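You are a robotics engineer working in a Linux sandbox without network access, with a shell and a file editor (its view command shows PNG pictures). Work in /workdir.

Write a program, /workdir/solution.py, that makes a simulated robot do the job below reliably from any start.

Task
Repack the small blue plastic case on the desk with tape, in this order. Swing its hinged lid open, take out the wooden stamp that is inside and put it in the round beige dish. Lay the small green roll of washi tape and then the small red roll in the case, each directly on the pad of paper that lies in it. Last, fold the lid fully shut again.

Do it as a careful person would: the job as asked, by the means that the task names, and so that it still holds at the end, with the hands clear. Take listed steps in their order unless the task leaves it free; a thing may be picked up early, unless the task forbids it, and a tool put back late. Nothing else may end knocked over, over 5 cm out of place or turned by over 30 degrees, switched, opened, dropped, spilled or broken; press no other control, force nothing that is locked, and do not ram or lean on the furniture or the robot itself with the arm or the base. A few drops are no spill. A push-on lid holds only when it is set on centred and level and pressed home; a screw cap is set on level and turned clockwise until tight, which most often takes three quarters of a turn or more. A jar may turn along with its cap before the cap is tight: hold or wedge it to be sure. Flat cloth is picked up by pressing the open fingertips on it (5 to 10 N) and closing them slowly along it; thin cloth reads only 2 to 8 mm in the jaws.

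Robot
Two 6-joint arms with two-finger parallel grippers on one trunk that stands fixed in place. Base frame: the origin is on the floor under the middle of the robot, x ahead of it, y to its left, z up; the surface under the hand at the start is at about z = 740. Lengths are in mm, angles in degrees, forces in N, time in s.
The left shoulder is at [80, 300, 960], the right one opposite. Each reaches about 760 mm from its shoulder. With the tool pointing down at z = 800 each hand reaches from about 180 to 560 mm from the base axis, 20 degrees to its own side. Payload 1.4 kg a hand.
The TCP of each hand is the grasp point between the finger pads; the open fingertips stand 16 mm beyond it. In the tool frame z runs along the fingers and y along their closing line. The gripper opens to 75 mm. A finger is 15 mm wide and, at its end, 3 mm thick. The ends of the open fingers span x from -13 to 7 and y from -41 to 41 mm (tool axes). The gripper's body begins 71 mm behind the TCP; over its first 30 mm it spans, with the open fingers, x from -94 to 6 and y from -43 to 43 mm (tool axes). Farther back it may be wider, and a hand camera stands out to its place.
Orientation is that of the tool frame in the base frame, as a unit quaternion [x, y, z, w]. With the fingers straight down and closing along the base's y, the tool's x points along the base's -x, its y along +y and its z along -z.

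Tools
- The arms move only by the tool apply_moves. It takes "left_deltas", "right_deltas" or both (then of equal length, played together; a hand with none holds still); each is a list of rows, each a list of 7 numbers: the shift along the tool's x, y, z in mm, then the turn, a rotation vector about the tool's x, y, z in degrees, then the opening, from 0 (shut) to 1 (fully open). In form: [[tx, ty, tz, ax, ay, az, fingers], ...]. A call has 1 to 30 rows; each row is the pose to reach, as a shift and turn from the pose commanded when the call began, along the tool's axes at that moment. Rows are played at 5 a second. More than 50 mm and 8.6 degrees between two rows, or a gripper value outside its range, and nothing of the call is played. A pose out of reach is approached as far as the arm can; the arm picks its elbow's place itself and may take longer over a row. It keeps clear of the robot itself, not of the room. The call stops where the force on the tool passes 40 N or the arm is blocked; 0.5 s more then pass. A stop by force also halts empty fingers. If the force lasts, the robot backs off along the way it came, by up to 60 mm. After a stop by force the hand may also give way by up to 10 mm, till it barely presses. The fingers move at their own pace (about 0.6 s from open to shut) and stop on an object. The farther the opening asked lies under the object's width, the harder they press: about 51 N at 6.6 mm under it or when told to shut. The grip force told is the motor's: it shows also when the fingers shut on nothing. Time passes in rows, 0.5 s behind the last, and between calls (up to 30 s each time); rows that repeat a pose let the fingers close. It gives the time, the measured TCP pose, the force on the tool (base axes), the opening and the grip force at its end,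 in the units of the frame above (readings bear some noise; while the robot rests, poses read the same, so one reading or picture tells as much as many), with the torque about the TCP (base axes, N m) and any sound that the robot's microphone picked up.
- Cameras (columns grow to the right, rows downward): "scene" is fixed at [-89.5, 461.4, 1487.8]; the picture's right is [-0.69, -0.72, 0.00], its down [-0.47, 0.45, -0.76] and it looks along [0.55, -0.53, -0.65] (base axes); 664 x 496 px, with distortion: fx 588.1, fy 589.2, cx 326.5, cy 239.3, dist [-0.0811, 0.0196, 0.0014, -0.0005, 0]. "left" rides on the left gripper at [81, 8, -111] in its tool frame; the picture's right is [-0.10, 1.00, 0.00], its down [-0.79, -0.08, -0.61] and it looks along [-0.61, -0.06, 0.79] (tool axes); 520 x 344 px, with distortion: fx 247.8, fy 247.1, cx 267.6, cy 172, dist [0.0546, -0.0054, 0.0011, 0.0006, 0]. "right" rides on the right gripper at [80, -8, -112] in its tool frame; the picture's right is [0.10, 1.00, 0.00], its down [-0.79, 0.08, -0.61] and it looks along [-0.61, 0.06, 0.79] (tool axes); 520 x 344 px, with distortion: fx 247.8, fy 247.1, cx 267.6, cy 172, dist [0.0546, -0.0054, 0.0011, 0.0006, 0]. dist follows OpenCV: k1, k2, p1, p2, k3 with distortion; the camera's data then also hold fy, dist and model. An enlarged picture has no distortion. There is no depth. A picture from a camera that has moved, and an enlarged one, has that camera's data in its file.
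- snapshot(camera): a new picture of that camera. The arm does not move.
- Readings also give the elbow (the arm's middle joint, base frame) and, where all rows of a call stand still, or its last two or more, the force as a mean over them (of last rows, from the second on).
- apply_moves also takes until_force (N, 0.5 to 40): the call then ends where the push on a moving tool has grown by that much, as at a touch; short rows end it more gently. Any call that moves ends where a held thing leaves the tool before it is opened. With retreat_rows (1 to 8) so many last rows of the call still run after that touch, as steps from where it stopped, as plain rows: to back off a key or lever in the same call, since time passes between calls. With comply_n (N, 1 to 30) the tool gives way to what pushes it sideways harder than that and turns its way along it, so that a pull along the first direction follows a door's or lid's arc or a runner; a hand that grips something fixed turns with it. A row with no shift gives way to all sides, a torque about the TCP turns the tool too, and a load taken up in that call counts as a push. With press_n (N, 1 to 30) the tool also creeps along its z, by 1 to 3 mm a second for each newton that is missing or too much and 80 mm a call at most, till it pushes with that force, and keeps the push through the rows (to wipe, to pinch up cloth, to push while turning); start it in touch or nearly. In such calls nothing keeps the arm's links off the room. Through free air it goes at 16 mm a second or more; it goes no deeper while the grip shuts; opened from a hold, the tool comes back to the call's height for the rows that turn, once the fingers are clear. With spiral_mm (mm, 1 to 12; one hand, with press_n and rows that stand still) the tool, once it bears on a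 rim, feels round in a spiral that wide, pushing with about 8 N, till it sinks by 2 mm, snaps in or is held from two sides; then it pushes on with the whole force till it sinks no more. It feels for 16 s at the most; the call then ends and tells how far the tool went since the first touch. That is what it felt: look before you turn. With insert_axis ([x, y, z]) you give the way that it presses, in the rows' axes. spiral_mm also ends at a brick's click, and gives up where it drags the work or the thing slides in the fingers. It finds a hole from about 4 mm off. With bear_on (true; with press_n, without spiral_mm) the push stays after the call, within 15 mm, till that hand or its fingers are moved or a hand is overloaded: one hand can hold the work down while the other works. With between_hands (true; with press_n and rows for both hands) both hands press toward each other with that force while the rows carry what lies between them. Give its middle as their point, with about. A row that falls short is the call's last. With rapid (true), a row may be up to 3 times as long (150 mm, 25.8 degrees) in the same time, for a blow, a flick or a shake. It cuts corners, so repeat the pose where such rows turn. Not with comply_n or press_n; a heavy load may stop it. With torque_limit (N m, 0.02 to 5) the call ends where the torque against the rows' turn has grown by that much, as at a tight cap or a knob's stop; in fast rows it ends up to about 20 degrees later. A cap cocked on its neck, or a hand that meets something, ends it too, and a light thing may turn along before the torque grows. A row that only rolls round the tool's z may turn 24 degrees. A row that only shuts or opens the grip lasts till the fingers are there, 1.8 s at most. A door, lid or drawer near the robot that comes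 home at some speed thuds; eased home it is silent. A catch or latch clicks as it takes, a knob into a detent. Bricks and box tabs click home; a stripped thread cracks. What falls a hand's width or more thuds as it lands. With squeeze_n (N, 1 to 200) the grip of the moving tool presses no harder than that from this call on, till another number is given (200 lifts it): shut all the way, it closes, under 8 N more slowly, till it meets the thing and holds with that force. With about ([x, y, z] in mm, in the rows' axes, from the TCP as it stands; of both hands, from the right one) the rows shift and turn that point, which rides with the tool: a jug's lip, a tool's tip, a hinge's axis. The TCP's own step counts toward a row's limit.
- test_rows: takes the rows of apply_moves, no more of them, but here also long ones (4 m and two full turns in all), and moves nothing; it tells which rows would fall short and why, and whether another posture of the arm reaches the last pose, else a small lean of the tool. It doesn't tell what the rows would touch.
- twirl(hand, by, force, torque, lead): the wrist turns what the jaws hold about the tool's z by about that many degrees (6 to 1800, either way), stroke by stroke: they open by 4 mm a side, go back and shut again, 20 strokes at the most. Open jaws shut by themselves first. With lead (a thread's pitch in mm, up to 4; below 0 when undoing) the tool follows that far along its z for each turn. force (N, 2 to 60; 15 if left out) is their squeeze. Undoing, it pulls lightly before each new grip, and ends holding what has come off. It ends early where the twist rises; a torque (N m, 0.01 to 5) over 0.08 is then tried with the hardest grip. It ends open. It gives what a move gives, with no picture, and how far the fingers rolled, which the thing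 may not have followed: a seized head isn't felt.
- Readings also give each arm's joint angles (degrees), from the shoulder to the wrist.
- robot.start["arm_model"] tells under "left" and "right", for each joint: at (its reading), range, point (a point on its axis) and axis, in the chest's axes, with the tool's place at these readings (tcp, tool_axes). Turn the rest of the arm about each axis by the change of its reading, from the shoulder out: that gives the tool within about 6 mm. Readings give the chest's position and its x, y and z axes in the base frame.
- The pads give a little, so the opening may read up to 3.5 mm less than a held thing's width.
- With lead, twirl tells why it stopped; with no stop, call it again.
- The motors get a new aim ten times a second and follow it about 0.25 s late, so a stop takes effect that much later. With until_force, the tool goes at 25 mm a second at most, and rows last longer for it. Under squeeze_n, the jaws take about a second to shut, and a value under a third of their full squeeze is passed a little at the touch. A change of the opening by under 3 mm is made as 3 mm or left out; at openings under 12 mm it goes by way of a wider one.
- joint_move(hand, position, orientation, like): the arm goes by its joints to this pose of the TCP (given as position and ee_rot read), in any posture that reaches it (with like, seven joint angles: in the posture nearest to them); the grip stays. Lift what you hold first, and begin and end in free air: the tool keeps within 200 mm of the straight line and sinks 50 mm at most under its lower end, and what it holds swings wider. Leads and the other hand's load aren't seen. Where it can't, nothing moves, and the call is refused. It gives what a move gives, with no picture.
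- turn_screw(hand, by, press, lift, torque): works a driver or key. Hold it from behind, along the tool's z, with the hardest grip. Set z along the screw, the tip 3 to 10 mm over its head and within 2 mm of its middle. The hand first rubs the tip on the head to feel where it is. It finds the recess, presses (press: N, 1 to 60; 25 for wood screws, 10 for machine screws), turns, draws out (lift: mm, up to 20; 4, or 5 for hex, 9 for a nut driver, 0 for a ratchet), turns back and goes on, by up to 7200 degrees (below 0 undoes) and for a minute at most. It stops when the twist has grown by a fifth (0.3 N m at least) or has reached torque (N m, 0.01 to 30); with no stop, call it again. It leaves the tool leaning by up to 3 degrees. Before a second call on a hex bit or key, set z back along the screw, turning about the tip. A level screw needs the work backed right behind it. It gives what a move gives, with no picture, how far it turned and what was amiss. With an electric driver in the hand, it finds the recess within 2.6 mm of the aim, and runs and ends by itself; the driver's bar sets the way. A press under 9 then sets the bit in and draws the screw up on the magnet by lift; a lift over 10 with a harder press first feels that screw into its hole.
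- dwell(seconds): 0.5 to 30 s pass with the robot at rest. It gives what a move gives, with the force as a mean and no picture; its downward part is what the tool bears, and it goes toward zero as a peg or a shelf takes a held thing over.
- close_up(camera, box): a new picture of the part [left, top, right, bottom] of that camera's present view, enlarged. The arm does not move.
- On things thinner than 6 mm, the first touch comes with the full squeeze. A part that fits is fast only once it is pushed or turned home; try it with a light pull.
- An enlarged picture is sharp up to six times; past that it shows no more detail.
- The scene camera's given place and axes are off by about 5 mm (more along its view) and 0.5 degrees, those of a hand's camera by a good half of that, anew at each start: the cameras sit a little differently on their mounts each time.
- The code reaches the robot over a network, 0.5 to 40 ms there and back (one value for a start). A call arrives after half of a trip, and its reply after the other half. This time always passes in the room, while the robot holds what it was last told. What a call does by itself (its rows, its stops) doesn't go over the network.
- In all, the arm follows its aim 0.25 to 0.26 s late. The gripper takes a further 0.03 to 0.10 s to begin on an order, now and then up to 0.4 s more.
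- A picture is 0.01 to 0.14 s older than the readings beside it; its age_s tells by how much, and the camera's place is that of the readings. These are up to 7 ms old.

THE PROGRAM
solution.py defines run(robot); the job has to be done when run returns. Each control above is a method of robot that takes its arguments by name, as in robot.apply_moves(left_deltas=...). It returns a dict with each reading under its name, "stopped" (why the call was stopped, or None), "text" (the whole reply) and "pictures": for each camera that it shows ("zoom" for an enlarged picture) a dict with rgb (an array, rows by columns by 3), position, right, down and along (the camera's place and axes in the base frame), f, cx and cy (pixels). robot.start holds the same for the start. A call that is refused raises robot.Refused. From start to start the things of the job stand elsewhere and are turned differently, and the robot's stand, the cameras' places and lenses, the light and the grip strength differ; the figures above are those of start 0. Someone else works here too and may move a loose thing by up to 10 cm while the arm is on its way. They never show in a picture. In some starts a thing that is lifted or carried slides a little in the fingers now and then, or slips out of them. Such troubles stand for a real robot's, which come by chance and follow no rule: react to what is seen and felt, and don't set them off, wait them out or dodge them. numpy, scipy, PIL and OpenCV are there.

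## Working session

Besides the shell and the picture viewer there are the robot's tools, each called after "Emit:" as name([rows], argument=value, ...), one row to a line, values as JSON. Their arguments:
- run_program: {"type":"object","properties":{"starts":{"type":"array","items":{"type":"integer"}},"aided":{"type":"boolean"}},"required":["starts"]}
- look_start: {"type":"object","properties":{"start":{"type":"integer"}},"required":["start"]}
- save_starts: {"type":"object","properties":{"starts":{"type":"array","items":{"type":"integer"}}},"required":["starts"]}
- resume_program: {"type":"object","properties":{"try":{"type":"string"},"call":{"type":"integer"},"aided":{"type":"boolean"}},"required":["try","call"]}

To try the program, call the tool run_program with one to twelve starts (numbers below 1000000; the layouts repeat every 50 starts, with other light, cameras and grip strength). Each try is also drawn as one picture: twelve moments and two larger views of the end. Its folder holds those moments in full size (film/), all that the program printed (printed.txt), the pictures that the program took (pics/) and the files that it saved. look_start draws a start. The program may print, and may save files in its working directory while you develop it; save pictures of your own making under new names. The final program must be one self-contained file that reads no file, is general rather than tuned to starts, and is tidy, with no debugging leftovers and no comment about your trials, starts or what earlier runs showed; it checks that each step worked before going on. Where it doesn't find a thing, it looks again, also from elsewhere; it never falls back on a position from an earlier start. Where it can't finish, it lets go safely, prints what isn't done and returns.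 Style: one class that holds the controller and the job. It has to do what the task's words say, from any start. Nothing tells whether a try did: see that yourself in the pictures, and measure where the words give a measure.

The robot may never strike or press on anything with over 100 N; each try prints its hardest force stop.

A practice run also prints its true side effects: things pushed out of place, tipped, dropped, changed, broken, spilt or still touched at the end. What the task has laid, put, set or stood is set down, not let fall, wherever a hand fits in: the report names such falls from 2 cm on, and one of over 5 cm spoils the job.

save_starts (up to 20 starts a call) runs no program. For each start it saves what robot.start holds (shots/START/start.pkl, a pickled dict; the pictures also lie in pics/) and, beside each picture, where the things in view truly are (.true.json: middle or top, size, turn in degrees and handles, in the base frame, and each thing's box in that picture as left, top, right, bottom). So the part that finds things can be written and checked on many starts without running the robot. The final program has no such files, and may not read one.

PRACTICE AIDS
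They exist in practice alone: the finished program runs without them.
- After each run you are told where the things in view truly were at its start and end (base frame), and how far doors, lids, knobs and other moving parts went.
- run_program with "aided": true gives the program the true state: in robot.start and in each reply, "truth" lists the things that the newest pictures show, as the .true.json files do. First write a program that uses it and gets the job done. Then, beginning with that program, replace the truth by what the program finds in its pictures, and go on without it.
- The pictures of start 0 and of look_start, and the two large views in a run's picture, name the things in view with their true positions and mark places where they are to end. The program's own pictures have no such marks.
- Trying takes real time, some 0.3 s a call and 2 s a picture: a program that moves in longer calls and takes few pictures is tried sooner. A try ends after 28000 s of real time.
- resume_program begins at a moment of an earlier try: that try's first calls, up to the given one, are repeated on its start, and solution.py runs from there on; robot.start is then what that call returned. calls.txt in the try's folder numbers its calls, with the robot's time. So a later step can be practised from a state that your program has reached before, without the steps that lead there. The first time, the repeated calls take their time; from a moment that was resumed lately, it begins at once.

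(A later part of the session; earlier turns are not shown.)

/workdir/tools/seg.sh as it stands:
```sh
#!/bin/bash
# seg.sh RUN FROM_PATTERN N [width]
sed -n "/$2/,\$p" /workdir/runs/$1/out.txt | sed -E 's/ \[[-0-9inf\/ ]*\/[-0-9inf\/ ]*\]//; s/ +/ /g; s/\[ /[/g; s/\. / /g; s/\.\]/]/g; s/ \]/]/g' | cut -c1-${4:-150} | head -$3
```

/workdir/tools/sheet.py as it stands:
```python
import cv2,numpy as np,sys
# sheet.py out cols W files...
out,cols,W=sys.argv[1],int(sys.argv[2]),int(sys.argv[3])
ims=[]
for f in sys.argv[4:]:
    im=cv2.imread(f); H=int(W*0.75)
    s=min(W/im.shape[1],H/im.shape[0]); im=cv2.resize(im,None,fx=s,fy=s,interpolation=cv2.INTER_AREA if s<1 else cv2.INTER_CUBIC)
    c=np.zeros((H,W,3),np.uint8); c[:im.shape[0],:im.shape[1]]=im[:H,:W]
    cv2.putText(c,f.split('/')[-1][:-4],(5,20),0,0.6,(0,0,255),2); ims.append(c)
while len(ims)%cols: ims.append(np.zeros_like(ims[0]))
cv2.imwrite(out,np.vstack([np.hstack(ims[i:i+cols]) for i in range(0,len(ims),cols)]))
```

Emit:
run_program(starts=[52,58,59,61,62,63,64,65], aided=true)

```text
start 52: the program ran to its end; ended at 312 s after 165 calls; force stops 0; side effects: none; picture: runs/046_start52/film.png
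truly, at the start (base frame, mm): autumn leaves project case lid middle [409.0, 20.0, 798.0], turned to -0.0 degrees (shut 0.0, open 170.0); rubber stamp middle [410.0, 20.0, 771.0], turned -180.0 degrees; sorting dish middle [441.0, 186.0, 758.0], turned -174.0 degrees; washi tape middle [310.0, -273.0, 747.0], turned -173.0 degrees; paper pad middle [410.0, 20.0, 750.0], turned -90.0 degrees; washi tape middle [461.0, -116.0, 747.0], turned -127.0 degrees; sequin packet middle [486.0, 435.0, 875.0], turned 179.0 degrees; sequin packet middle [482.0, 437.0, 846.0], turned 180.0 degrees; class card middle [350.0, -380.0, 741.0], turned -180.0 degrees; sequin packet middle [486.0, 436.0, 817.0], turned 178.0 degrees; basket middle [485.0, 440.0, 802.0], turned -90.0 degrees; sequin packet middle [481.0, 443.0, 788.0], turned -179.0 degrees; sequin packet middle [482.0, 439.0, 759.0], turned -178.0 degrees; stapler arm middle [585.0, 289.0, 781.0], turned to -0.0 degrees (shut 0.0, open 9.0); stapler middle [585.0, 290.0, 756.0], turned -100.0 degrees; coloured pencil middle [598.0, 164.0, 910.0], turned -176.0 degrees
truly, at the end (base frame, mm): autumn leaves project case lid middle [400.0, 24.0, 798.0], turned to -0.0 degrees (shut 0.0, open 170.0); rubber stamp middle [442.0, 185.0, 760.0], turned 162.0 degrees; sorting dish middle [444.0, 185.0, 758.0], turned -174.0 degrees; washi tape middle [387.0, 45.0, 763.0], turned 136.0 degrees; paper pad middle [412.0, 26.0, 750.0], turned -87.0 degrees; washi tape middle [428.0, 0.0, 763.0], turned 165.0 degrees; sequin packet middle [486.0, 435.0, 875.0], turned 179.0 degrees; sequin packet middle [482.0, 437.0, 846.0], turned 180.0 degrees; class card middle [350.0, -380.0, 741.0], turned -180.0 degrees; basket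 middle [485.0, 440.0, 802.0], turned -90.0 degrees; gel pen middle [605.0, -159.0, 979.0], turned -31.0 degrees; gel pen middle [617.0, -190.0, 1006.0], turned -177.0 degrees; gel pen middle [620.0, -268.0, 1006.0], turned 180.0 degrees; gel pen middle [620.0, -300.0, 1006.0], turned 180.0 degrees; stapler arm middle [585.0, 289.0, 781.0], turned to -0.0 degrees (shut 0.0, open 9.0); gel pen middle [616.0, -336.0, 1006.0], turned -177.0 degrees
truly, parts that move: autumn leaves project case lid turns from 0 (shut) to 170 (open) degrees: -0 at the start, -0 to 106.1 on the way, -0 at the end; stapler arm turns from 0 (shut) to 9 (open) degrees: -0 at the start, -0 to -0 on the way, -0 at the end
The case is repacked and shut.

start 58: the program ran to its end; ended at 298 s after 154 calls; force stops 0; side effects: none; picture: runs/046_start58/film.png
truly, at the start (base frame, mm): autumn leaves project case lid middle [459.0, -30.0, 798.0], turned to -0.0 degrees (shut 0.0, open 170.0); rubber stamp middle [460.0, -30.0, 771.0], turned -180.0 degrees; sorting dish middle [429.0, 189.0, 758.0], turned -147.0 degrees; washi tape middle [423.0, -254.0, 747.0], turned 168.0 degrees; paper pad middle [460.0, -30.0, 750.0], turned -90.0 degrees; washi tape middle [523.0, -411.0, 747.0], turned -169.0 degrees; sequin packet middle [536.0, 385.0, 875.0], turned 179.0 degrees; sequin packet middle [532.0, 387.0, 846.0], turned 180.0 degrees; sequin packet middle [536.0, 386.0, 817.0], turned 178.0 degrees; sequin packet middle [531.0, 393.0, 788.0], turned -179.0 degrees; basket middle [535.0, 390.0, 802.0], turned -90.0 degrees; class card middle [400.0, -430.0, 741.0], turned -180.0 degrees; sequin packet middle [532.0, 389.0, 759.0], turned -178.0 degrees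; stapler arm middle [635.0, 239.0, 781.0], turned to -0.0 degrees (shut 0.0, open 9.0); stapler middle [635.0, 240.0, 756.0], turned -100.0 degrees; gel pen middle [655.0, -209.0, 979.0], turned -31.0 degrees
truly, at the end (base frame, mm): autumn leaves project case lid middle [450.0, -32.0, 798.0], turned to -0.0 degrees (shut 0.0, open 170.0); rubber stamp middle [420.0, 194.0, 760.0], turned 162.0 degrees; sorting dish middle [427.0, 191.0, 758.0], turned -147.0 degrees; washi tape middle [435.0, -11.0, 763.0], turned 178.0 degrees; paper pad middle [461.0, -32.0, 750.0], turned -88.0 degrees; washi tape middle [473.0, -54.0, 763.0], turned -159.0 degrees; class card middle [400.0, -430.0, 741.0], turned -180.0 degrees; sequin packet middle [532.0, 387.0, 846.0], turned 180.0 degrees; sequin packet middle [536.0, 386.0, 817.0], turned 178.0 degrees; basket middle [535.0, 390.0, 802.0], turned -90.0 degrees; sequin packet middle [531.0, 393.0, 788.0], turned -179.0 degrees; sequin packet middle [532.0, 389.0, 759.0], turned -178.0 degrees; gel pen middle [655.0, -209.0, 979.0], turned -31.0 degrees; gel pen middle [670.0, -318.0, 1006.0], turned 180.0 degrees; gel pen middle [667.0, -240.0, 1006.0], turned -177.0 degrees; stapler arm middle [635.0, 239.0, 781.0], turned to -0.0 degrees (shut 0.0, open 9.0)
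truly, parts that move: autumn leaves project case lid turns from 0 (shut) to 170 (open) degrees: -0 at the start, -0 to 105.5 on the way, -0 at the end; stapler arm turns from 0 (shut) to 9 (open) degrees: -0 at the start, -0 to -0 on the way, -0 at the end
The case is repacked and shut.

start 59: the program ran to its end; ended at 350 s after 210 calls; force stops 0; side effects: bead dish was pushed out of place; rubber stamp is still touched; picture: runs/046_start59/film.png
truly, at the start (base frame, mm): autumn leaves project case lid middle [459.0, 70.0, 798.0], turned to -0.0 degrees (shut 0.0, open 170.0); rubber stamp middle [460.0, 70.0, 771.0], turned -180.0 degrees; sorting dish middle [397.0, 280.0, 758.0], turned -35.0 degrees; washi tape middle [510.0, -100.0, 747.0], turned 38.0 degrees; paper pad middle [460.0, 70.0, 750.0], turned -90.0 degrees; washi tape middle [416.0, -107.0, 747.0], turned -38.0 degrees; class card middle [400.0, -330.0, 741.0], turned -180.0 degrees; sequin packet middle [536.0, 485.0, 875.0], turned 179.0 degrees; sequin packet middle [532.0, 487.0, 846.0], turned 180.0 degrees; sequin packet middle [536.0, 486.0, 817.0], turned 178.0 degrees; basket middle [535.0, 490.0, 802.0], turned -90.0 degrees; sequin packet middle [531.0, 493.0, 788.0], turned -179.0 degrees; stapler arm middle [635.0, 339.0, 781.0], turned to -0.0 degrees (shut 0.0, open 9.0); coloured pencil middle [648.0, 214.0, 910.0], turned -176.0 degrees; project case middle [460.0, 70.0, 768.0], turned -90.0 degrees; coloured pencil middle [646.0, 198.0, 910.0], turned -117.0 degrees
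truly, at the end (base frame, mm): autumn leaves project case lid middle [558.0, 68.0, 870.0], turned to 90.3 degrees (shut 0.0, open 170.0); rubber stamp middle [489.0, 90.0, 822.0], turned -178.0 degrees; sorting dish middle [464.0, 280.0, 758.0], turned -42.0 degrees; washi tape middle [510.0, -100.0, 747.0], turned 38.0 degrees; paper pad middle [496.0, 69.0, 750.0], turned -91.0 degrees; washi tape middle [416.0, -107.0, 747.0], turned -38.0 degrees; project case middle [485.0, 69.0, 768.0], turned -91.0 degrees; coloured pencil middle [646.0, 198.0, 910.0], turned -117.0 degrees; clips carton middle [660.0, 200.0, 785.0], turned -90.0 degrees; coloured pencil middle [658.0, 190.0, 910.0], turned -56.0 degrees; pen cup middle [660.0, 205.0, 890.0], turned 180.0 degrees; coloured pencil middle [648.0, 214.0, 910.0], turned -176.0 degrees; coloured pencil middle [672.0, 196.0, 910.0], turned 4.0 degrees; coloured pencil middle [662.0, 220.0, 910.0], turned 124.0 degrees; coloured pencil middle [674.0, 212.0, 910.0], turned 63.0 degrees; gem box middle [665.0, 35.0, 982.0], turned -90.0 degrees
truly, parts that move: autumn leaves project case lid turns from 0 (shut) to 170 (open) degrees: -0 at the start, -0 to 104.7 on the way, 90.3 at the end; stapler arm turns from 0 (shut) to 9 (open) degrees: -0 at the start, -0 to -0 on the way, -0 at the end
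Trying to put the stamp in the dish: something is in the way of setting down
Trying to put the stamp in the dish: something is in the way of setting down
Trying to put the stamp in the dish: something is in the way of setting down
Trying to put the stamp in the dish: something is in the way of setting down
Trying to put the stamp in the dish: something is in the way of setting down
Trying to put the stamp in the dish: something is in the way of setting down
Trying to put the stamp in the dish: something is in the way of setting down
Trying to put the stamp in the dish: something is in the way of setting down
Trying to clear the hands: something is in the way of setting down
Trying to clear the hands: something is in the way of setting down
Trying to clear the hands: something is in the way of setting down
Trying to clear the hands: something is in the way of setting down
Trying to clear the hands: something is in the way of setting down
Trying to clear the hands: something is in the way of setting down
Trying to clear the hands: something is in the way of setting down
Trying to clear the hands: something is in the way of setting down
Not done: put the stamp in the dish; lay the green roll in the case; lay the red roll in the case; shut the lid; clear the hands

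start 61: the program ran to its end; ended at 323 s after 170 calls; force stops 0; side effects: none; picture: runs/046_start61/film.png
truly, at the start (base frame, mm): autumn leaves project case lid middle [459.0, 20.0, 798.0], turned to -0.0 degrees (shut 0.0, open 170.0); rubber stamp middle [460.0, 20.0, 771.0], turned -180.0 degrees; sorting dish middle [439.0, 201.0, 758.0], turned -173.0 degrees; washi tape middle [420.0, -260.0, 747.0], turned 124.0 degrees; paper pad middle [460.0, 20.0, 750.0], turned -90.0 degrees; washi tape middle [564.0, -263.0, 747.0], turned 62.0 degrees; class card middle [400.0, -380.0, 741.0], turned -180.0 degrees; sequin packet middle [536.0, 435.0, 875.0], turned 179.0 degrees; sequin packet middle [532.0, 437.0, 846.0], turned 180.0 degrees; sequin packet middle [536.0, 436.0, 817.0], turned 178.0 degrees; basket middle [535.0, 440.0, 802.0], turned -90.0 degrees; sequin packet middle [531.0, 443.0, 788.0], turned -179.0 degrees; sequin packet middle [532.0, 439.0, 759.0], turned -178.0 degrees; stapler arm middle [635.0, 289.0, 781.0], turned to -0.0 degrees (shut 0.0, open 9.0); stapler middle [635.0, 290.0, 756.0], turned -100.0 degrees; coloured pencil middle [648.0, 164.0, 910.0], turned -176.0 degrees
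truly, at the end (base frame, mm): autumn leaves project case lid middle [453.0, 22.0, 798.0], turned to -0.0 degrees (shut 0.0, open 170.0); rubber stamp middle [433.0, 200.0, 760.0], turned 170.0 degrees; sorting dish middle [439.0, 200.0, 758.0], turned -170.0 degrees; washi tape middle [440.0, 44.0, 763.0], turned 132.0 degrees; paper pad middle [464.0, 22.0, 750.0], turned -92.0 degrees; washi tape middle [477.0, -2.0, 763.0], turned 53.0 degrees; sequin packet middle [536.0, 435.0, 875.0], turned 179.0 degrees; sequin packet middle [532.0, 437.0, 846.0], turned 180.0 degrees; class card middle [400.0, -380.0, 741.0], turned -180.0 degrees; basket middle [535.0, 440.0, 802.0], turned -90.0 degrees; stapler arm middle [635.0, 289.0, 781.0], turned to -0.0 degrees (shut 0.0, open 9.0); coloured pencil middle [648.0, 164.0, 910.0], turned -176.0 degrees; coloured pencil middle [646.0, 148.0, 910.0], turned -117.0 degrees; gel pen middle [655.0, -159.0, 979.0], turned -31.0 degrees; coloured pencil middle [662.0, 170.0, 910.0], turned 124.0 degrees; gel pen middle [667.0, -190.0, 1006.0], turned -177.0 degrees
truly, parts that move: autumn leaves project case lid turns from 0 (shut) to 170 (open) degrees: -0 at the start, -0 to 106.6 on the way, -0 at the end; stapler arm turns from 0 (shut) to 9 (open) degrees: -0 at the start, -0 to -0 on the way, -0 at the end
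The case is repacked and shut.

start 62: the program ran to its end; ended at 319 s after 167 calls; force stops 0; side effects: none; picture: runs/046_start62/film.png
truly, at the start (base frame, mm): autumn leaves project case lid middle [459.0, 70.0, 798.0], turned to -0.0 degrees (shut 0.0, open 170.0); rubber stamp middle [460.0, 70.0, 771.0], turned -180.0 degrees; sorting dish middle [510.0, 279.0, 758.0], turned 161.0 degrees; washi tape middle [440.0, -172.0, 747.0], turned -99.0 degrees; paper pad middle [460.0, 70.0, 750.0], turned -90.0 degrees; washi tape middle [522.0, -296.0, 747.0], turned -87.0 degrees; class card middle [400.0, -330.0, 741.0], turned -180.0 degrees; sequin packet middle [536.0, 485.0, 875.0], turned 179.0 degrees; sequin packet middle [532.0, 487.0, 846.0], turned 180.0 degrees; sequin packet middle [536.0, 486.0, 817.0], turned 178.0 degrees; basket middle [535.0, 490.0, 802.0], turned -90.0 degrees; sequin packet middle [531.0, 493.0, 788.0], turned -179.0 degrees; stapler arm middle [635.0, 339.0, 781.0], turned to -0.0 degrees (shut 0.0, open 9.0); sequin packet middle [532.0, 489.0, 759.0], turned -178.0 degrees; coloured pencil middle [648.0, 214.0, 910.0], turned -176.0 degrees; coloured pencil middle [646.0, 198.0, 910.0], turned -117.0 degrees
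truly, at the end (base frame, mm): autumn leaves project case lid middle [455.0, 68.0, 798.0], turned to -0.0 degrees (shut 0.0, open 170.0); rubber stamp middle [513.0, 283.0, 760.0], turned -179.0 degrees; sorting dish middle [516.0, 281.0, 758.0], turned 161.0 degrees; washi tape middle [438.0, 91.0, 763.0], turned -98.0 degrees; paper pad middle [466.0, 68.0, 750.0], turned -91.0 degrees; washi tape middle [477.0, 46.0, 763.0], turned -97.0 degrees; sequin packet middle [536.0, 485.0, 875.0], turned 179.0 degrees; class card middle [400.0, -330.0, 741.0], turned -180.0 degrees; sequin packet middle [532.0, 487.0, 846.0], turned 180.0 degrees; sequin packet middle [536.0, 486.0, 817.0], turned 178.0 degrees; basket middle [535.0, 490.0, 802.0], turned -90.0 degrees; sequin packet middle [531.0, 493.0, 788.0], turned -179.0 degrees; sequin packet middle [532.0, 489.0, 759.0], turned -178.0 degrees; coloured pencil middle [648.0, 214.0, 910.0], turned -176.0 degrees; gel pen middle [655.0, -109.0, 979.0], turned -31.0 degrees; stapler arm middle [635.0, 339.0, 781.0], turned to -0.0 degrees (shut 0.0, open 9.0)
truly, parts that move: autumn leaves project case lid turns from 0 (shut) to 170 (open) degrees: -0 at the start, -0 to 105.8 on the way, -0 at the end; stapler arm turns from 0 (shut) to 9 (open) degrees: -0 at the start, -0 to -0 on the way, -0 at the end
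Trying to put the stamp in the dish: something is in the way of setting down
The case is repacked and shut.

start 63: the program ran to its end; ended at 325 s after 173 calls; force stops 0; side effects: none; picture: runs/046_start63/film.png
truly, at the start (base frame, mm): autumn leaves project case lid middle [459.0, 20.0, 798.0], turned to -0.0 degrees (shut 0.0, open 170.0); rubber stamp middle [460.0, 20.0, 771.0], turned -180.0 degrees; sorting dish middle [445.0, 194.0, 758.0], turned 31.0 degrees; washi tape middle [417.0, -184.0, 747.0], turned 164.0 degrees; paper pad middle [460.0, 20.0, 750.0], turned -90.0 degrees; washi tape middle [496.0, -359.0, 747.0], turned -106.0 degrees; class card middle [400.0, -380.0, 741.0], turned -180.0 degrees; sequin packet middle [536.0, 435.0, 875.0], turned 179.0 degrees; sequin packet middle [532.0, 437.0, 846.0], turned 180.0 degrees; sequin packet middle [536.0, 436.0, 817.0], turned 178.0 degrees; basket middle [535.0, 440.0, 802.0], turned -90.0 degrees; sequin packet middle [531.0, 443.0, 788.0], turned -179.0 degrees; sequin packet middle [532.0, 439.0, 759.0], turned -178.0 degrees; stapler arm middle [635.0, 289.0, 781.0], turned to -0.0 degrees (shut 0.0, open 9.0); stapler middle [635.0, 290.0, 756.0], turned -100.0 degrees; coloured pencil middle [648.0, 164.0, 910.0], turned -176.0 degrees
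truly, at the end (base frame, mm): autumn leaves project case lid middle [449.0, 24.0, 798.0], turned to -0.0 degrees (shut 0.0, open 170.0); rubber stamp middle [431.0, 198.0, 760.0], turned 162.0 degrees; sorting dish middle [438.0, 196.0, 758.0], turned 32.0 degrees; washi tape middle [433.0, 44.0, 763.0], turned 164.0 degrees; paper pad middle [461.0, 24.0, 750.0], turned -89.0 degrees; washi tape middle [474.0, 2.0, 763.0], turned -105.0 degrees; sequin packet middle [536.0, 435.0, 875.0], turned 179.0 degrees; class card middle [400.0, -380.0, 741.0], turned -180.0 degrees; sequin packet middle [532.0, 437.0, 846.0], turned 180.0 degrees; sequin packet middle [536.0, 436.0, 817.0], turned 178.0 degrees; basket middle [535.0, 440.0, 802.0], turned -90.0 degrees; coloured pencil middle [648.0, 164.0, 910.0], turned -176.0 degrees; coloured pencil middle [646.0, 148.0, 910.0], turned -117.0 degrees; stapler arm middle [635.0, 289.0, 781.0], turned to -0.0 degrees (shut 0.0, open 9.0); gel pen middle [655.0, -159.0, 979.0], turned -31.0 degrees; gel pen middle [670.0, -268.0, 1006.0], turned 180.0 degrees
truly, parts that move: autumn leaves project case lid turns from 0 (shut) to 170 (open) degrees: -0 at the start, -0 to 105.9 on the way, -0 at the end; stapler arm turns from 0 (shut) to 9 (open) degrees: -0 at the start, -0 to -0 on the way, -0 at the end
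Trying to put the stamp in the dish: the stamp is no longer where it was
The case is repacked and shut.

start 64: the program ran to its end; ended at 293 s after 158 calls; force stops 0; side effects: none; picture: runs/046_start64/film.png
truly, at the start (base frame, mm): autumn leaves project case lid middle [459.0, 20.0, 798.0], turned to -0.0 degrees (shut 0.0, open 170.0); rubber stamp middle [460.0, 20.0, 771.0], turned -180.0 degrees; sorting dish middle [468.0, 213.0, 758.0], turned 120.0 degrees; washi tape middle [346.0, -214.0, 747.0], turned -94.0 degrees; paper pad middle [460.0, 20.0, 750.0], turned -90.0 degrees; washi tape middle [516.0, -193.0, 747.0], turned -42.0 degrees; class card middle [400.0, -380.0, 741.0], turned -180.0 degrees; sequin packet middle [536.0, 435.0, 875.0], turned 179.0 degrees; sequin packet middle [532.0, 437.0, 846.0], turned 180.0 degrees; sequin packet middle [536.0, 436.0, 817.0], turned 178.0 degrees; basket middle [535.0, 440.0, 802.0], turned -90.0 degrees; sequin packet middle [531.0, 443.0, 788.0], turned -179.0 degrees; sequin packet middle [532.0, 439.0, 759.0], turned -178.0 degrees; stapler arm middle [635.0, 289.0, 781.0], turned to -0.0 degrees (shut 0.0, open 9.0); stapler middle [635.0, 290.0, 756.0], turned -100.0 degrees; coloured pencil middle [648.0, 164.0, 910.0], turned -176.0 degrees
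truly, at the end (base frame, mm): autumn leaves project case lid middle [454.0, 21.0, 798.0], turned to -0.0 degrees (shut 0.0, open 170.0); rubber stamp middle [462.0, 216.0, 760.0], turned 172.0 degrees; sorting dish middle [468.0, 215.0, 758.0], turned 120.0 degrees; washi tape middle [440.0, 44.0, 763.0], turned -126.0 degrees; paper pad middle [466.0, 23.0, 750.0], turned -92.0 degrees; washi tape middle [476.0, -1.0, 763.0], turned -64.0 degrees; sequin packet middle [536.0, 435.0, 875.0], turned 179.0 degrees; sequin packet middle [532.0, 437.0, 846.0], turned 180.0 degrees; class card middle [400.0, -380.0, 741.0], turned -180.0 degrees; sequin packet middle [536.0, 436.0, 817.0], turned 178.0 degrees; basket middle [535.0, 440.0, 802.0], turned -90.0 degrees; sequin packet middle [531.0, 443.0, 788.0], turned -179.0 degrees; sequin packet middle [532.0, 439.0, 759.0], turned -178.0 degrees; stapler arm middle [635.0, 289.0, 781.0], turned to -0.0 degrees (shut 0.0, open 9.0); coloured pencil middle [648.0, 164.0, 910.0], turned -176.0 degrees; gel pen middle [655.0, -159.0, 979.0], turned -31.0 degrees
truly, parts that move: autumn leaves project case lid turns from 0 (shut) to 170 (open) degrees: -0 at the start, -0 to 106.7 on the way, -0 at the end; stapler arm turns from 0 (shut) to 9 (open) degrees: -0 at the start, -0 to -0 on the way, -0 at the end
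The case is repacked and shut.

start 65: the program ran to its end; ended at 335 s after 188 calls; force stops 0; side effects: none; picture: runs/046_start65/film.png
truly, at the start (base frame, mm): autumn leaves project case lid middle [409.0, 20.0, 798.0], turned to -0.0 degrees (shut 0.0, open 170.0); rubber stamp middle [410.0, 20.0, 771.0], turned -180.0 degrees; sorting dish middle [418.0, 209.0, 758.0], turned -1.0 degrees; washi tape middle [298.0, -228.0, 747.0], turned 104.0 degrees; paper pad middle [410.0, 20.0, 750.0], turned -90.0 degrees; washi tape middle [431.0, -190.0, 747.0], turned 169.0 degrees; sequin packet middle [486.0, 435.0, 875.0], turned 179.0 degrees; sequin packet middle [482.0, 437.0, 846.0], turned 180.0 degrees; class card middle [350.0, -380.0, 741.0], turned -180.0 degrees; sequin packet middle [486.0, 436.0, 817.0], turned 178.0 degrees; basket middle [485.0, 440.0, 802.0], turned -90.0 degrees; sequin packet middle [481.0, 443.0, 788.0], turned -179.0 degrees; sequin packet middle [482.0, 439.0, 759.0], turned -178.0 degrees; stapler arm middle [585.0, 289.0, 781.0], turned to -0.0 degrees (shut 0.0, open 9.0); stapler middle [585.0, 290.0, 756.0], turned -100.0 degrees; coloured pencil middle [598.0, 164.0, 910.0], turned -176.0 degrees
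truly, at the end (base frame, mm): autumn leaves project case lid middle [403.0, 21.0, 798.0], turned to -0.0 degrees (shut 0.0, open 170.0); rubber stamp middle [414.0, 210.0, 760.0], turned 170.0 degrees; sorting dish middle [420.0, 209.0, 758.0], turned -3.0 degrees; washi tape middle [392.0, 43.0, 763.0], turned 52.0 degrees; paper pad middle [414.0, 21.0, 750.0], turned -92.0 degrees; washi tape middle [426.0, -3.0, 763.0], turned 138.0 degrees; sequin packet middle [486.0, 435.0, 875.0], turned 179.0 degrees; sequin packet middle [482.0, 437.0, 846.0], turned 180.0 degrees; sequin packet middle [486.0, 436.0, 817.0], turned 178.0 degrees; class card middle [350.0, -380.0, 741.0], turned -180.0 degrees; basket middle [485.0, 440.0, 802.0], turned -90.0 degrees; sequin packet middle [481.0, 443.0, 788.0], turned -179.0 degrees; sequin packet middle [482.0, 439.0, 759.0], turned -178.0 degrees; coloured pencil middle [598.0, 164.0, 910.0], turned -176.0 degrees; gel pen middle [605.0, -159.0, 979.0], turned -31.0 degrees; stapler arm middle [585.0, 289.0, 781.0], turned to -0.0 degrees (shut 0.0, open 9.0)
truly, parts that move: autumn leaves project case lid turns from 0 (shut) to 170 (open) degrees: -0 at the start, -0 to 105.5 on the way, -0 at the end; stapler arm turns from 0 (shut) to 9 (open) degrees: -0 at the start, -0 to -0 on the way, -0 at the end
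The case is repacked and shut.
```

```bash
cd /workdir; tools/seg.sh 046_start59 "stow left stamp" 52 140; echo; tools/seg.sh 046_start62 "stow left stamp" 44 140
```

```text
== stow left stamp
== pick left stamp
== sight left stamp
 #74 139.2 l tcp [377.8 96.7 889.5] err [-0.9 1.2 -1] defl 4 F [-3.9, 3.1, -0.5] w 74.9 0.2
#75 see l case ok 0.95>0.93 [436.6 69.3 740 1 -0 91.3] dpiv [-17.4 -8.4 0] dtab [-13 -8.3 -0] lid 89.9
#76 see l stamp ok 0.85>0.84 [485.9 74 756 -4.8] d [-7.1 -4 0] yaw -177.0 tilt 0
 #77 144.0 l tcp [460.3 76.6 840.3] err [0.1 0.5 -0.3] defl 3 F [-3.8, 2.9, 0.6] w 74.9 0.0
#78 see l stamp ok 0.84>0.82 [487.3 73.9 755.9 -3.1] d [-5.7 -4.1 -0.1] yaw -177.0 tilt 0
 #79 146.1 l tcp [470 75.3 802.4] err [-0.3 0.5 -1.4] defl 3 F [-2.2, 1.7, 1.8] w 55.8 0.0
#80 see l stamp ok 0.90>0.79 [488.2 73.8 755.7 -2.4] d [-4.8 -4.2 -0.3] yaw -177.0 tilt 0
 #81 147.7 l tcp [477.6 75.6 788] err [-1.6 1.4 -0.7] defl 5 F [-3.2, 1.6, 2.0] w 55.8 0.0
 #82 149.1 l tcp [479.9 74.2 777.3] err [0.8 0 0.6] defl 6 F [-2.2, 0.4, 1.4] w 55.8 0.0
 #83 151.6 l tcp [480.2 74.8 777.3] err [1 0.6 0.6] defl 6 F [-1.7, -0.4, 1.9] w 35.5 14.8
== sight left dish
 #84 156.1 l tcp [375.1 274.7 834.2] err [-1 1.2 -0.8] defl 4 F [-0.1, 0.2, 1.9] w 35.5 14.6
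#85 see l dish ok 0.57>0.57 [398.3 274.3 740 0] d [1.3 -5.7 -0] yaw -35.0 tilt 0
 #86 158.6 l tcp [378 275.4 830.4] err [-2.3 1.1 -2.3] defl 3 F [0.0, 0.8, 2.5] w 35.5 14.8
#87 see l dish ok 0.73>0.81 [417.6 270.3 739.9 0] d [20.6 -9.7 -0.1] yaw -35.0 tilt 0
== sight left dish
 #88 161.1 l tcp [401.3 269.9 833.1] err [-1.3 -0.4 -1.9] defl 3 F [-1.9, -0.7, 1.2] w 35.5 15.1
#89 see l dish ok 0.60>0.59 [417.5 271.3 739.9 0] d [20.5 -8.7 -0.1] yaw -35.0 tilt 0
 #90 163.6 l tcp [395.7 272.4 828.9] err [-3.8 1.1 -3.7] defl 2 F [0.8, 0.4, 1.8] w 35.5 15.3
== put left
 #91 165.2 l tcp [404.7 271.7 782.6] err [-4.8 0.4 -3.9] defl 1 F [-0.4, -0.7, 2.7] w 35.5 15.3
 #92 166.1 l tcp [410.8 271.4 787] err [1.2 0.1 0.6] defl 10 F [0.9, -0.8, -3.7] w 35.5 15.3
 #93 168.4 l tcp [420.9 271.5 778.1] err [11.4 0.2 11.6] defl 26 F [-2.9, 0.6, 8.0] w 35.5 14.7
>>> Trying to put the stamp in the dish: something is in the way of setting down
== back_off
 #94 170.7 l tcp [419.8 271.5 839.9] err [-1.1 0 -0.1] defl 7 F [-0.6, -0.3, -2.3] w 35.5 14.8
 #95 171.8 r tcp [400.3 -206.7 930.1] err [-0.6 -0.9 1.2] defl 5 F [-2.4, 0.8, -2.9] w 74.9 0.1
== stow left stamp
== sight left dish
 #96 174.3 l tcp [401.5 271.5 834.5] err [-0.9 0.2 -0.5] defl 4 F [0.3, -0.1, 1.9] w 35.5 14.9
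#97 see l dish ok 0.55>0.55 [426.7 271.1 739.9 0] d [20.7 -8.9 -0.1] yaw -36.0 tilt 0
 #98 176.7 l tcp [404.6 271.6 829.8] err [-4.1 0.5 -2.9] defl 3 F [0.8, 0.4, 1.2] w 35.5 15.3
#99 see l dish ok 0.82>0.82 [426.6 270.5 739.9 0] d [20.6 -9.5 -0.1] yaw -36.0 tilt 0
== put left
 #100 178.6 l tcp [414.1 270.7 782.3] err [-4.5 0.2 -4.2] defl 1 F [-1.6, 1.0, 2.8] w 35.5 14.3
 #101 179.5 l tcp [416.7 270.9 785.4] err [-2 0.3 -1.1] defl 6 F [2.0, -0.4, -2.4] w 35.5 14.7
 #102 181.8 l tcp [429.2 270.3 777.8] err [10.5 -0.3 11.4] defl 26 F [-2.4, -0.4, 8.3] w 35.5 15.2
>>> Trying to put the stamp in the dish: something is in the way of setting down
== back_off
 #103 184.2 l tcp [428.7 269.5 840.2] err [-0.5 -0.7 0.2] defl 6 F [0.3, -0.7, -2.4] w 35.5 15.4
 #104 185.3 r tcp [400.9 -207.4 932.1] err [0.1 -0.5 0.9] defl 5 F [1.9, 0.6, -0.8] w 74.9 0.1
== stow left stamp
== sight left dish
 #105 187.7 l tcp [410 269.7 833.7] err [-1.6 -0.9 -1.3] defl 4 F [-0.4, 0.3, 1.3] w 35.5 14.7
#106 see l dish ok 0.52>0.51 [438.3 271.8 739.9 0] d [20.3 -9.2 -0.1] yaw -38.0 tilt 0
 #107 190.2 l tcp [416 272.5 828.6] err [-4.4 0.7 -4.1] defl 2 F [-1.3, 1.0, 1.3] w 35.5 14.8
#108 see l dish ok 0.82>0.82 [438.8 271.3 739.9 -0] d [20.8 -9.7 -0.1] yaw -38.0 tilt 0
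== put left
 #109 192.0 l tcp [425.6 272.1 782.4] err [-5.3 0.8 -4.1] defl 2 F [0.0, -0.1, 1.0] w 35.5 14.4

== stow left stamp
== pick left stamp
== sight left stamp
 #75 141.6 l tcp [395.9 91.4 889.6] err [2.3 -0.9 -0.9] defl 2 F [-4.3, 1.7, -0.5] w 75.1 0.1
#76 see l case ok 0.97>0.97 [450.9 63.6 740 -2.1 0 91.3] dpiv [-5.2 -7.1 0] dtab [-1.8 -7.3 -0] lid 90.1
#77 see l stamp ok 0.90>0.88 [493.8 61.6 756 -4.1] d [-2.2 -7.4 -0] yaw 179.0 tilt 0
 #78 146.3 l tcp [468 61.8 841.4] err [-0.1 -1.7 0.9] defl 5 F [-4.0, 2.7, 1.2] w 75.1 0.2
#79 see l stamp ok 0.91>0.89 [494.2 62.7 756.1 -3.3] d [-1.8 -6.3 0.1] yaw 179.0 tilt 0
 #80 148.4 l tcp [476 63 803.7] err [-1.2 -0.7 -0.3] defl 4 F [-3.8, 1.4, 0.8] w 56.0 0.1
#81 see l stamp ok 0.89>0.88 [494.4 62.8 756.1 -3.1] d [-1.6 -6.2 0.1] yaw 179.0 tilt 0
 #82 150.1 l tcp [485 63.1 789.6] err [-0.4 -0.1 0.5] defl 4 F [-3.0, 1.4, 1.3] w 56.0 0.1
 #83 151.5 l tcp [486.6 62.3 778.9] err [1.2 -1 1.8] defl 7 F [0.0, -0.8, 1.8] w 56.0 0.2
 #84 154.2 l tcp [486.7 62.3 778.3] err [1.2 -1 1.2] defl 7 F [-0.5, -0.5, 1.8] w 35.7 14.7
== sight left dish
 #85 159.3 l tcp [472.6 255.6 834] err [0.3 1 -1] defl 5 F [0.6, -0.2, 1.6] w 35.7 15.7
#86 see l dish ok 0.48>0.50 [511.9 275.1 740 -0] d [1.9 -3.9 -0] yaw 161.0 tilt 0
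 #87 164.3 l tcp [491.4 273.3 829.6] err [-2.8 -1.8 -3.7] defl 3 F [-1.5, -1.0, 0.8] w 35.7 15.3
#88 see l dish ok 0.88>0.87 [512.1 274.5 740 0] d [2.1 -4.5 -0] yaw 161.0 tilt 0
== put left
 #89 166.2 l tcp [501.7 273.1 782] err [-2.8 -1.4 -5.2] defl 4 F [-2.1, -1.2, 2.0] w 35.7 15.4
 #90 167.2 l tcp [503.3 274.9 782.5] err [-1.2 0.4 -4.7] defl 14 F [-0.7, -0.7, -1.2] w 35.7 15.5
 #91 168.1 l tcp [506.3 274.9 788.5] err [1.9 0.4 1.3] defl 10 F [1.3, -0.1, -2.4] w 35.7 15.2
 #92 170.5 l tcp [510.2 276.4 776.4] err [5.7 1.9 9.2] defl 21 F [-1.3, 0.0, 6.2] w 35.7 14.8
>>> Trying to put the stamp in the dish: something is in the way of setting down
== back_off
 #93 172.8 l tcp [508.1 278.8 837.6] err [-2.1 2.4 -2.4] defl 10 F [0.7, -0.3, -3.9] w 35.7 15.7
 #94 174.0 r tcp [382 -203.9 928.8] err [0.1 -0.4 0.6] defl 4 F [3.1, 1.9, -0.1] w 75.1 0.1
== stow left stamp
== sight left dish
 #95 176.5 l tcp [472.2 264.7 835.3] err [-1.3 0.6 0.3] defl 6 F [-1.2, 0.9, 0.6] w 35.7 15.5
#96 see l dish ok 0.40>0.40 [511.9 274.3 740 0] d [-0.1 -4.7 -0] yaw 162.0 tilt 0
 #97 179.2 l tcp [489.7 274.5 832.1] err [-4.5 0.2 -1.3] defl 5 F [0.1, -0.7, 2.9] w 35.7 15.9
#98 see l dish ok 0.88>0.87 [511.9 274.6 740 0.1] d [-0.1 -4.4 -0] yaw 162.0 tilt 0
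== put left
 #99 181.1 l tcp [500.1 274.2 781.9] err [-4.2 -0.4 -5.3] defl 4 F [-2.8, 0.5, 1.0] w 35.7 14.6
 #100 182.1 l tcp [502.5 275.6 783.1] err [-1.8 1 -4.1] defl 14 F [0.4, -0.2, -3.0] w 35.7 15.1
 #101 183.0 l tcp [505.2 274.8 789.2] err [1 0.2 2] defl 10 F [0.1, 0.7, -2.1] w 35.7 15.0
 #102 185.4 l tcp [509.5 275.1 775.8] err [5.2 0.5 8.6] defl 19 F [-3.5, 0.1, 5.5] w 35.7 15.2
 #103 186.7 l tcp [506.4 275.1 768.5] err [2.1 0.5 1.3] defl 13 F [-2.5, 0.3, 3.1] w 47.6 0.1
 #104 188.3 l tcp [498.2 275.7 790.4] err [-2.8 1.1 -5.5] defl 8 F [-0.1, -0.2, -0.5] w 47.6 0.1
 #105 189.7 l tcp [492.6 275.4 847.3] err [1.7 0.7 0.2] defl 7 F [-0.6, 0.0, -2.7] w 47.6 0.0
== sight left dish
 #106 192.1 l tcp [473.8 264.2 833.6] err [0.5 -0 -1.4] defl 5 F [-0.4, 0.3, 1.1] w 74.5 0.2
#107 see l dish ok 0.95>0.94 [512.1 274.7 740 0.1] d [-3.9 -6.3 -0] yaw 161.0 tilt 0
```

```bash
cd /workdir; ls runs/046_start59/*stamp*.jpg runs/046_start59/*dish*.jpg | head -8; python tools/sheet.py /workdir/view/s.jpg 3 520 $(ls runs/046_start59/*stamp*.jpg | head -3) $(ls runs/046_start59/*dish*.jpg | head -3)
```

```text
runs/046_start59/v076_left_stamp.jpg
runs/046_start59/v078_left_stamp.jpg
runs/046_start59/v080_left_stamp.jpg
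runs/046_start59/v085_left_dish.jpg
runs/046_start59/v087_left_dish.jpg
runs/046_start59/v089_left_dish.jpg
runs/046_start59/v097_left_dish.jpg
runs/046_start59/v099_left_dish.jpg
```

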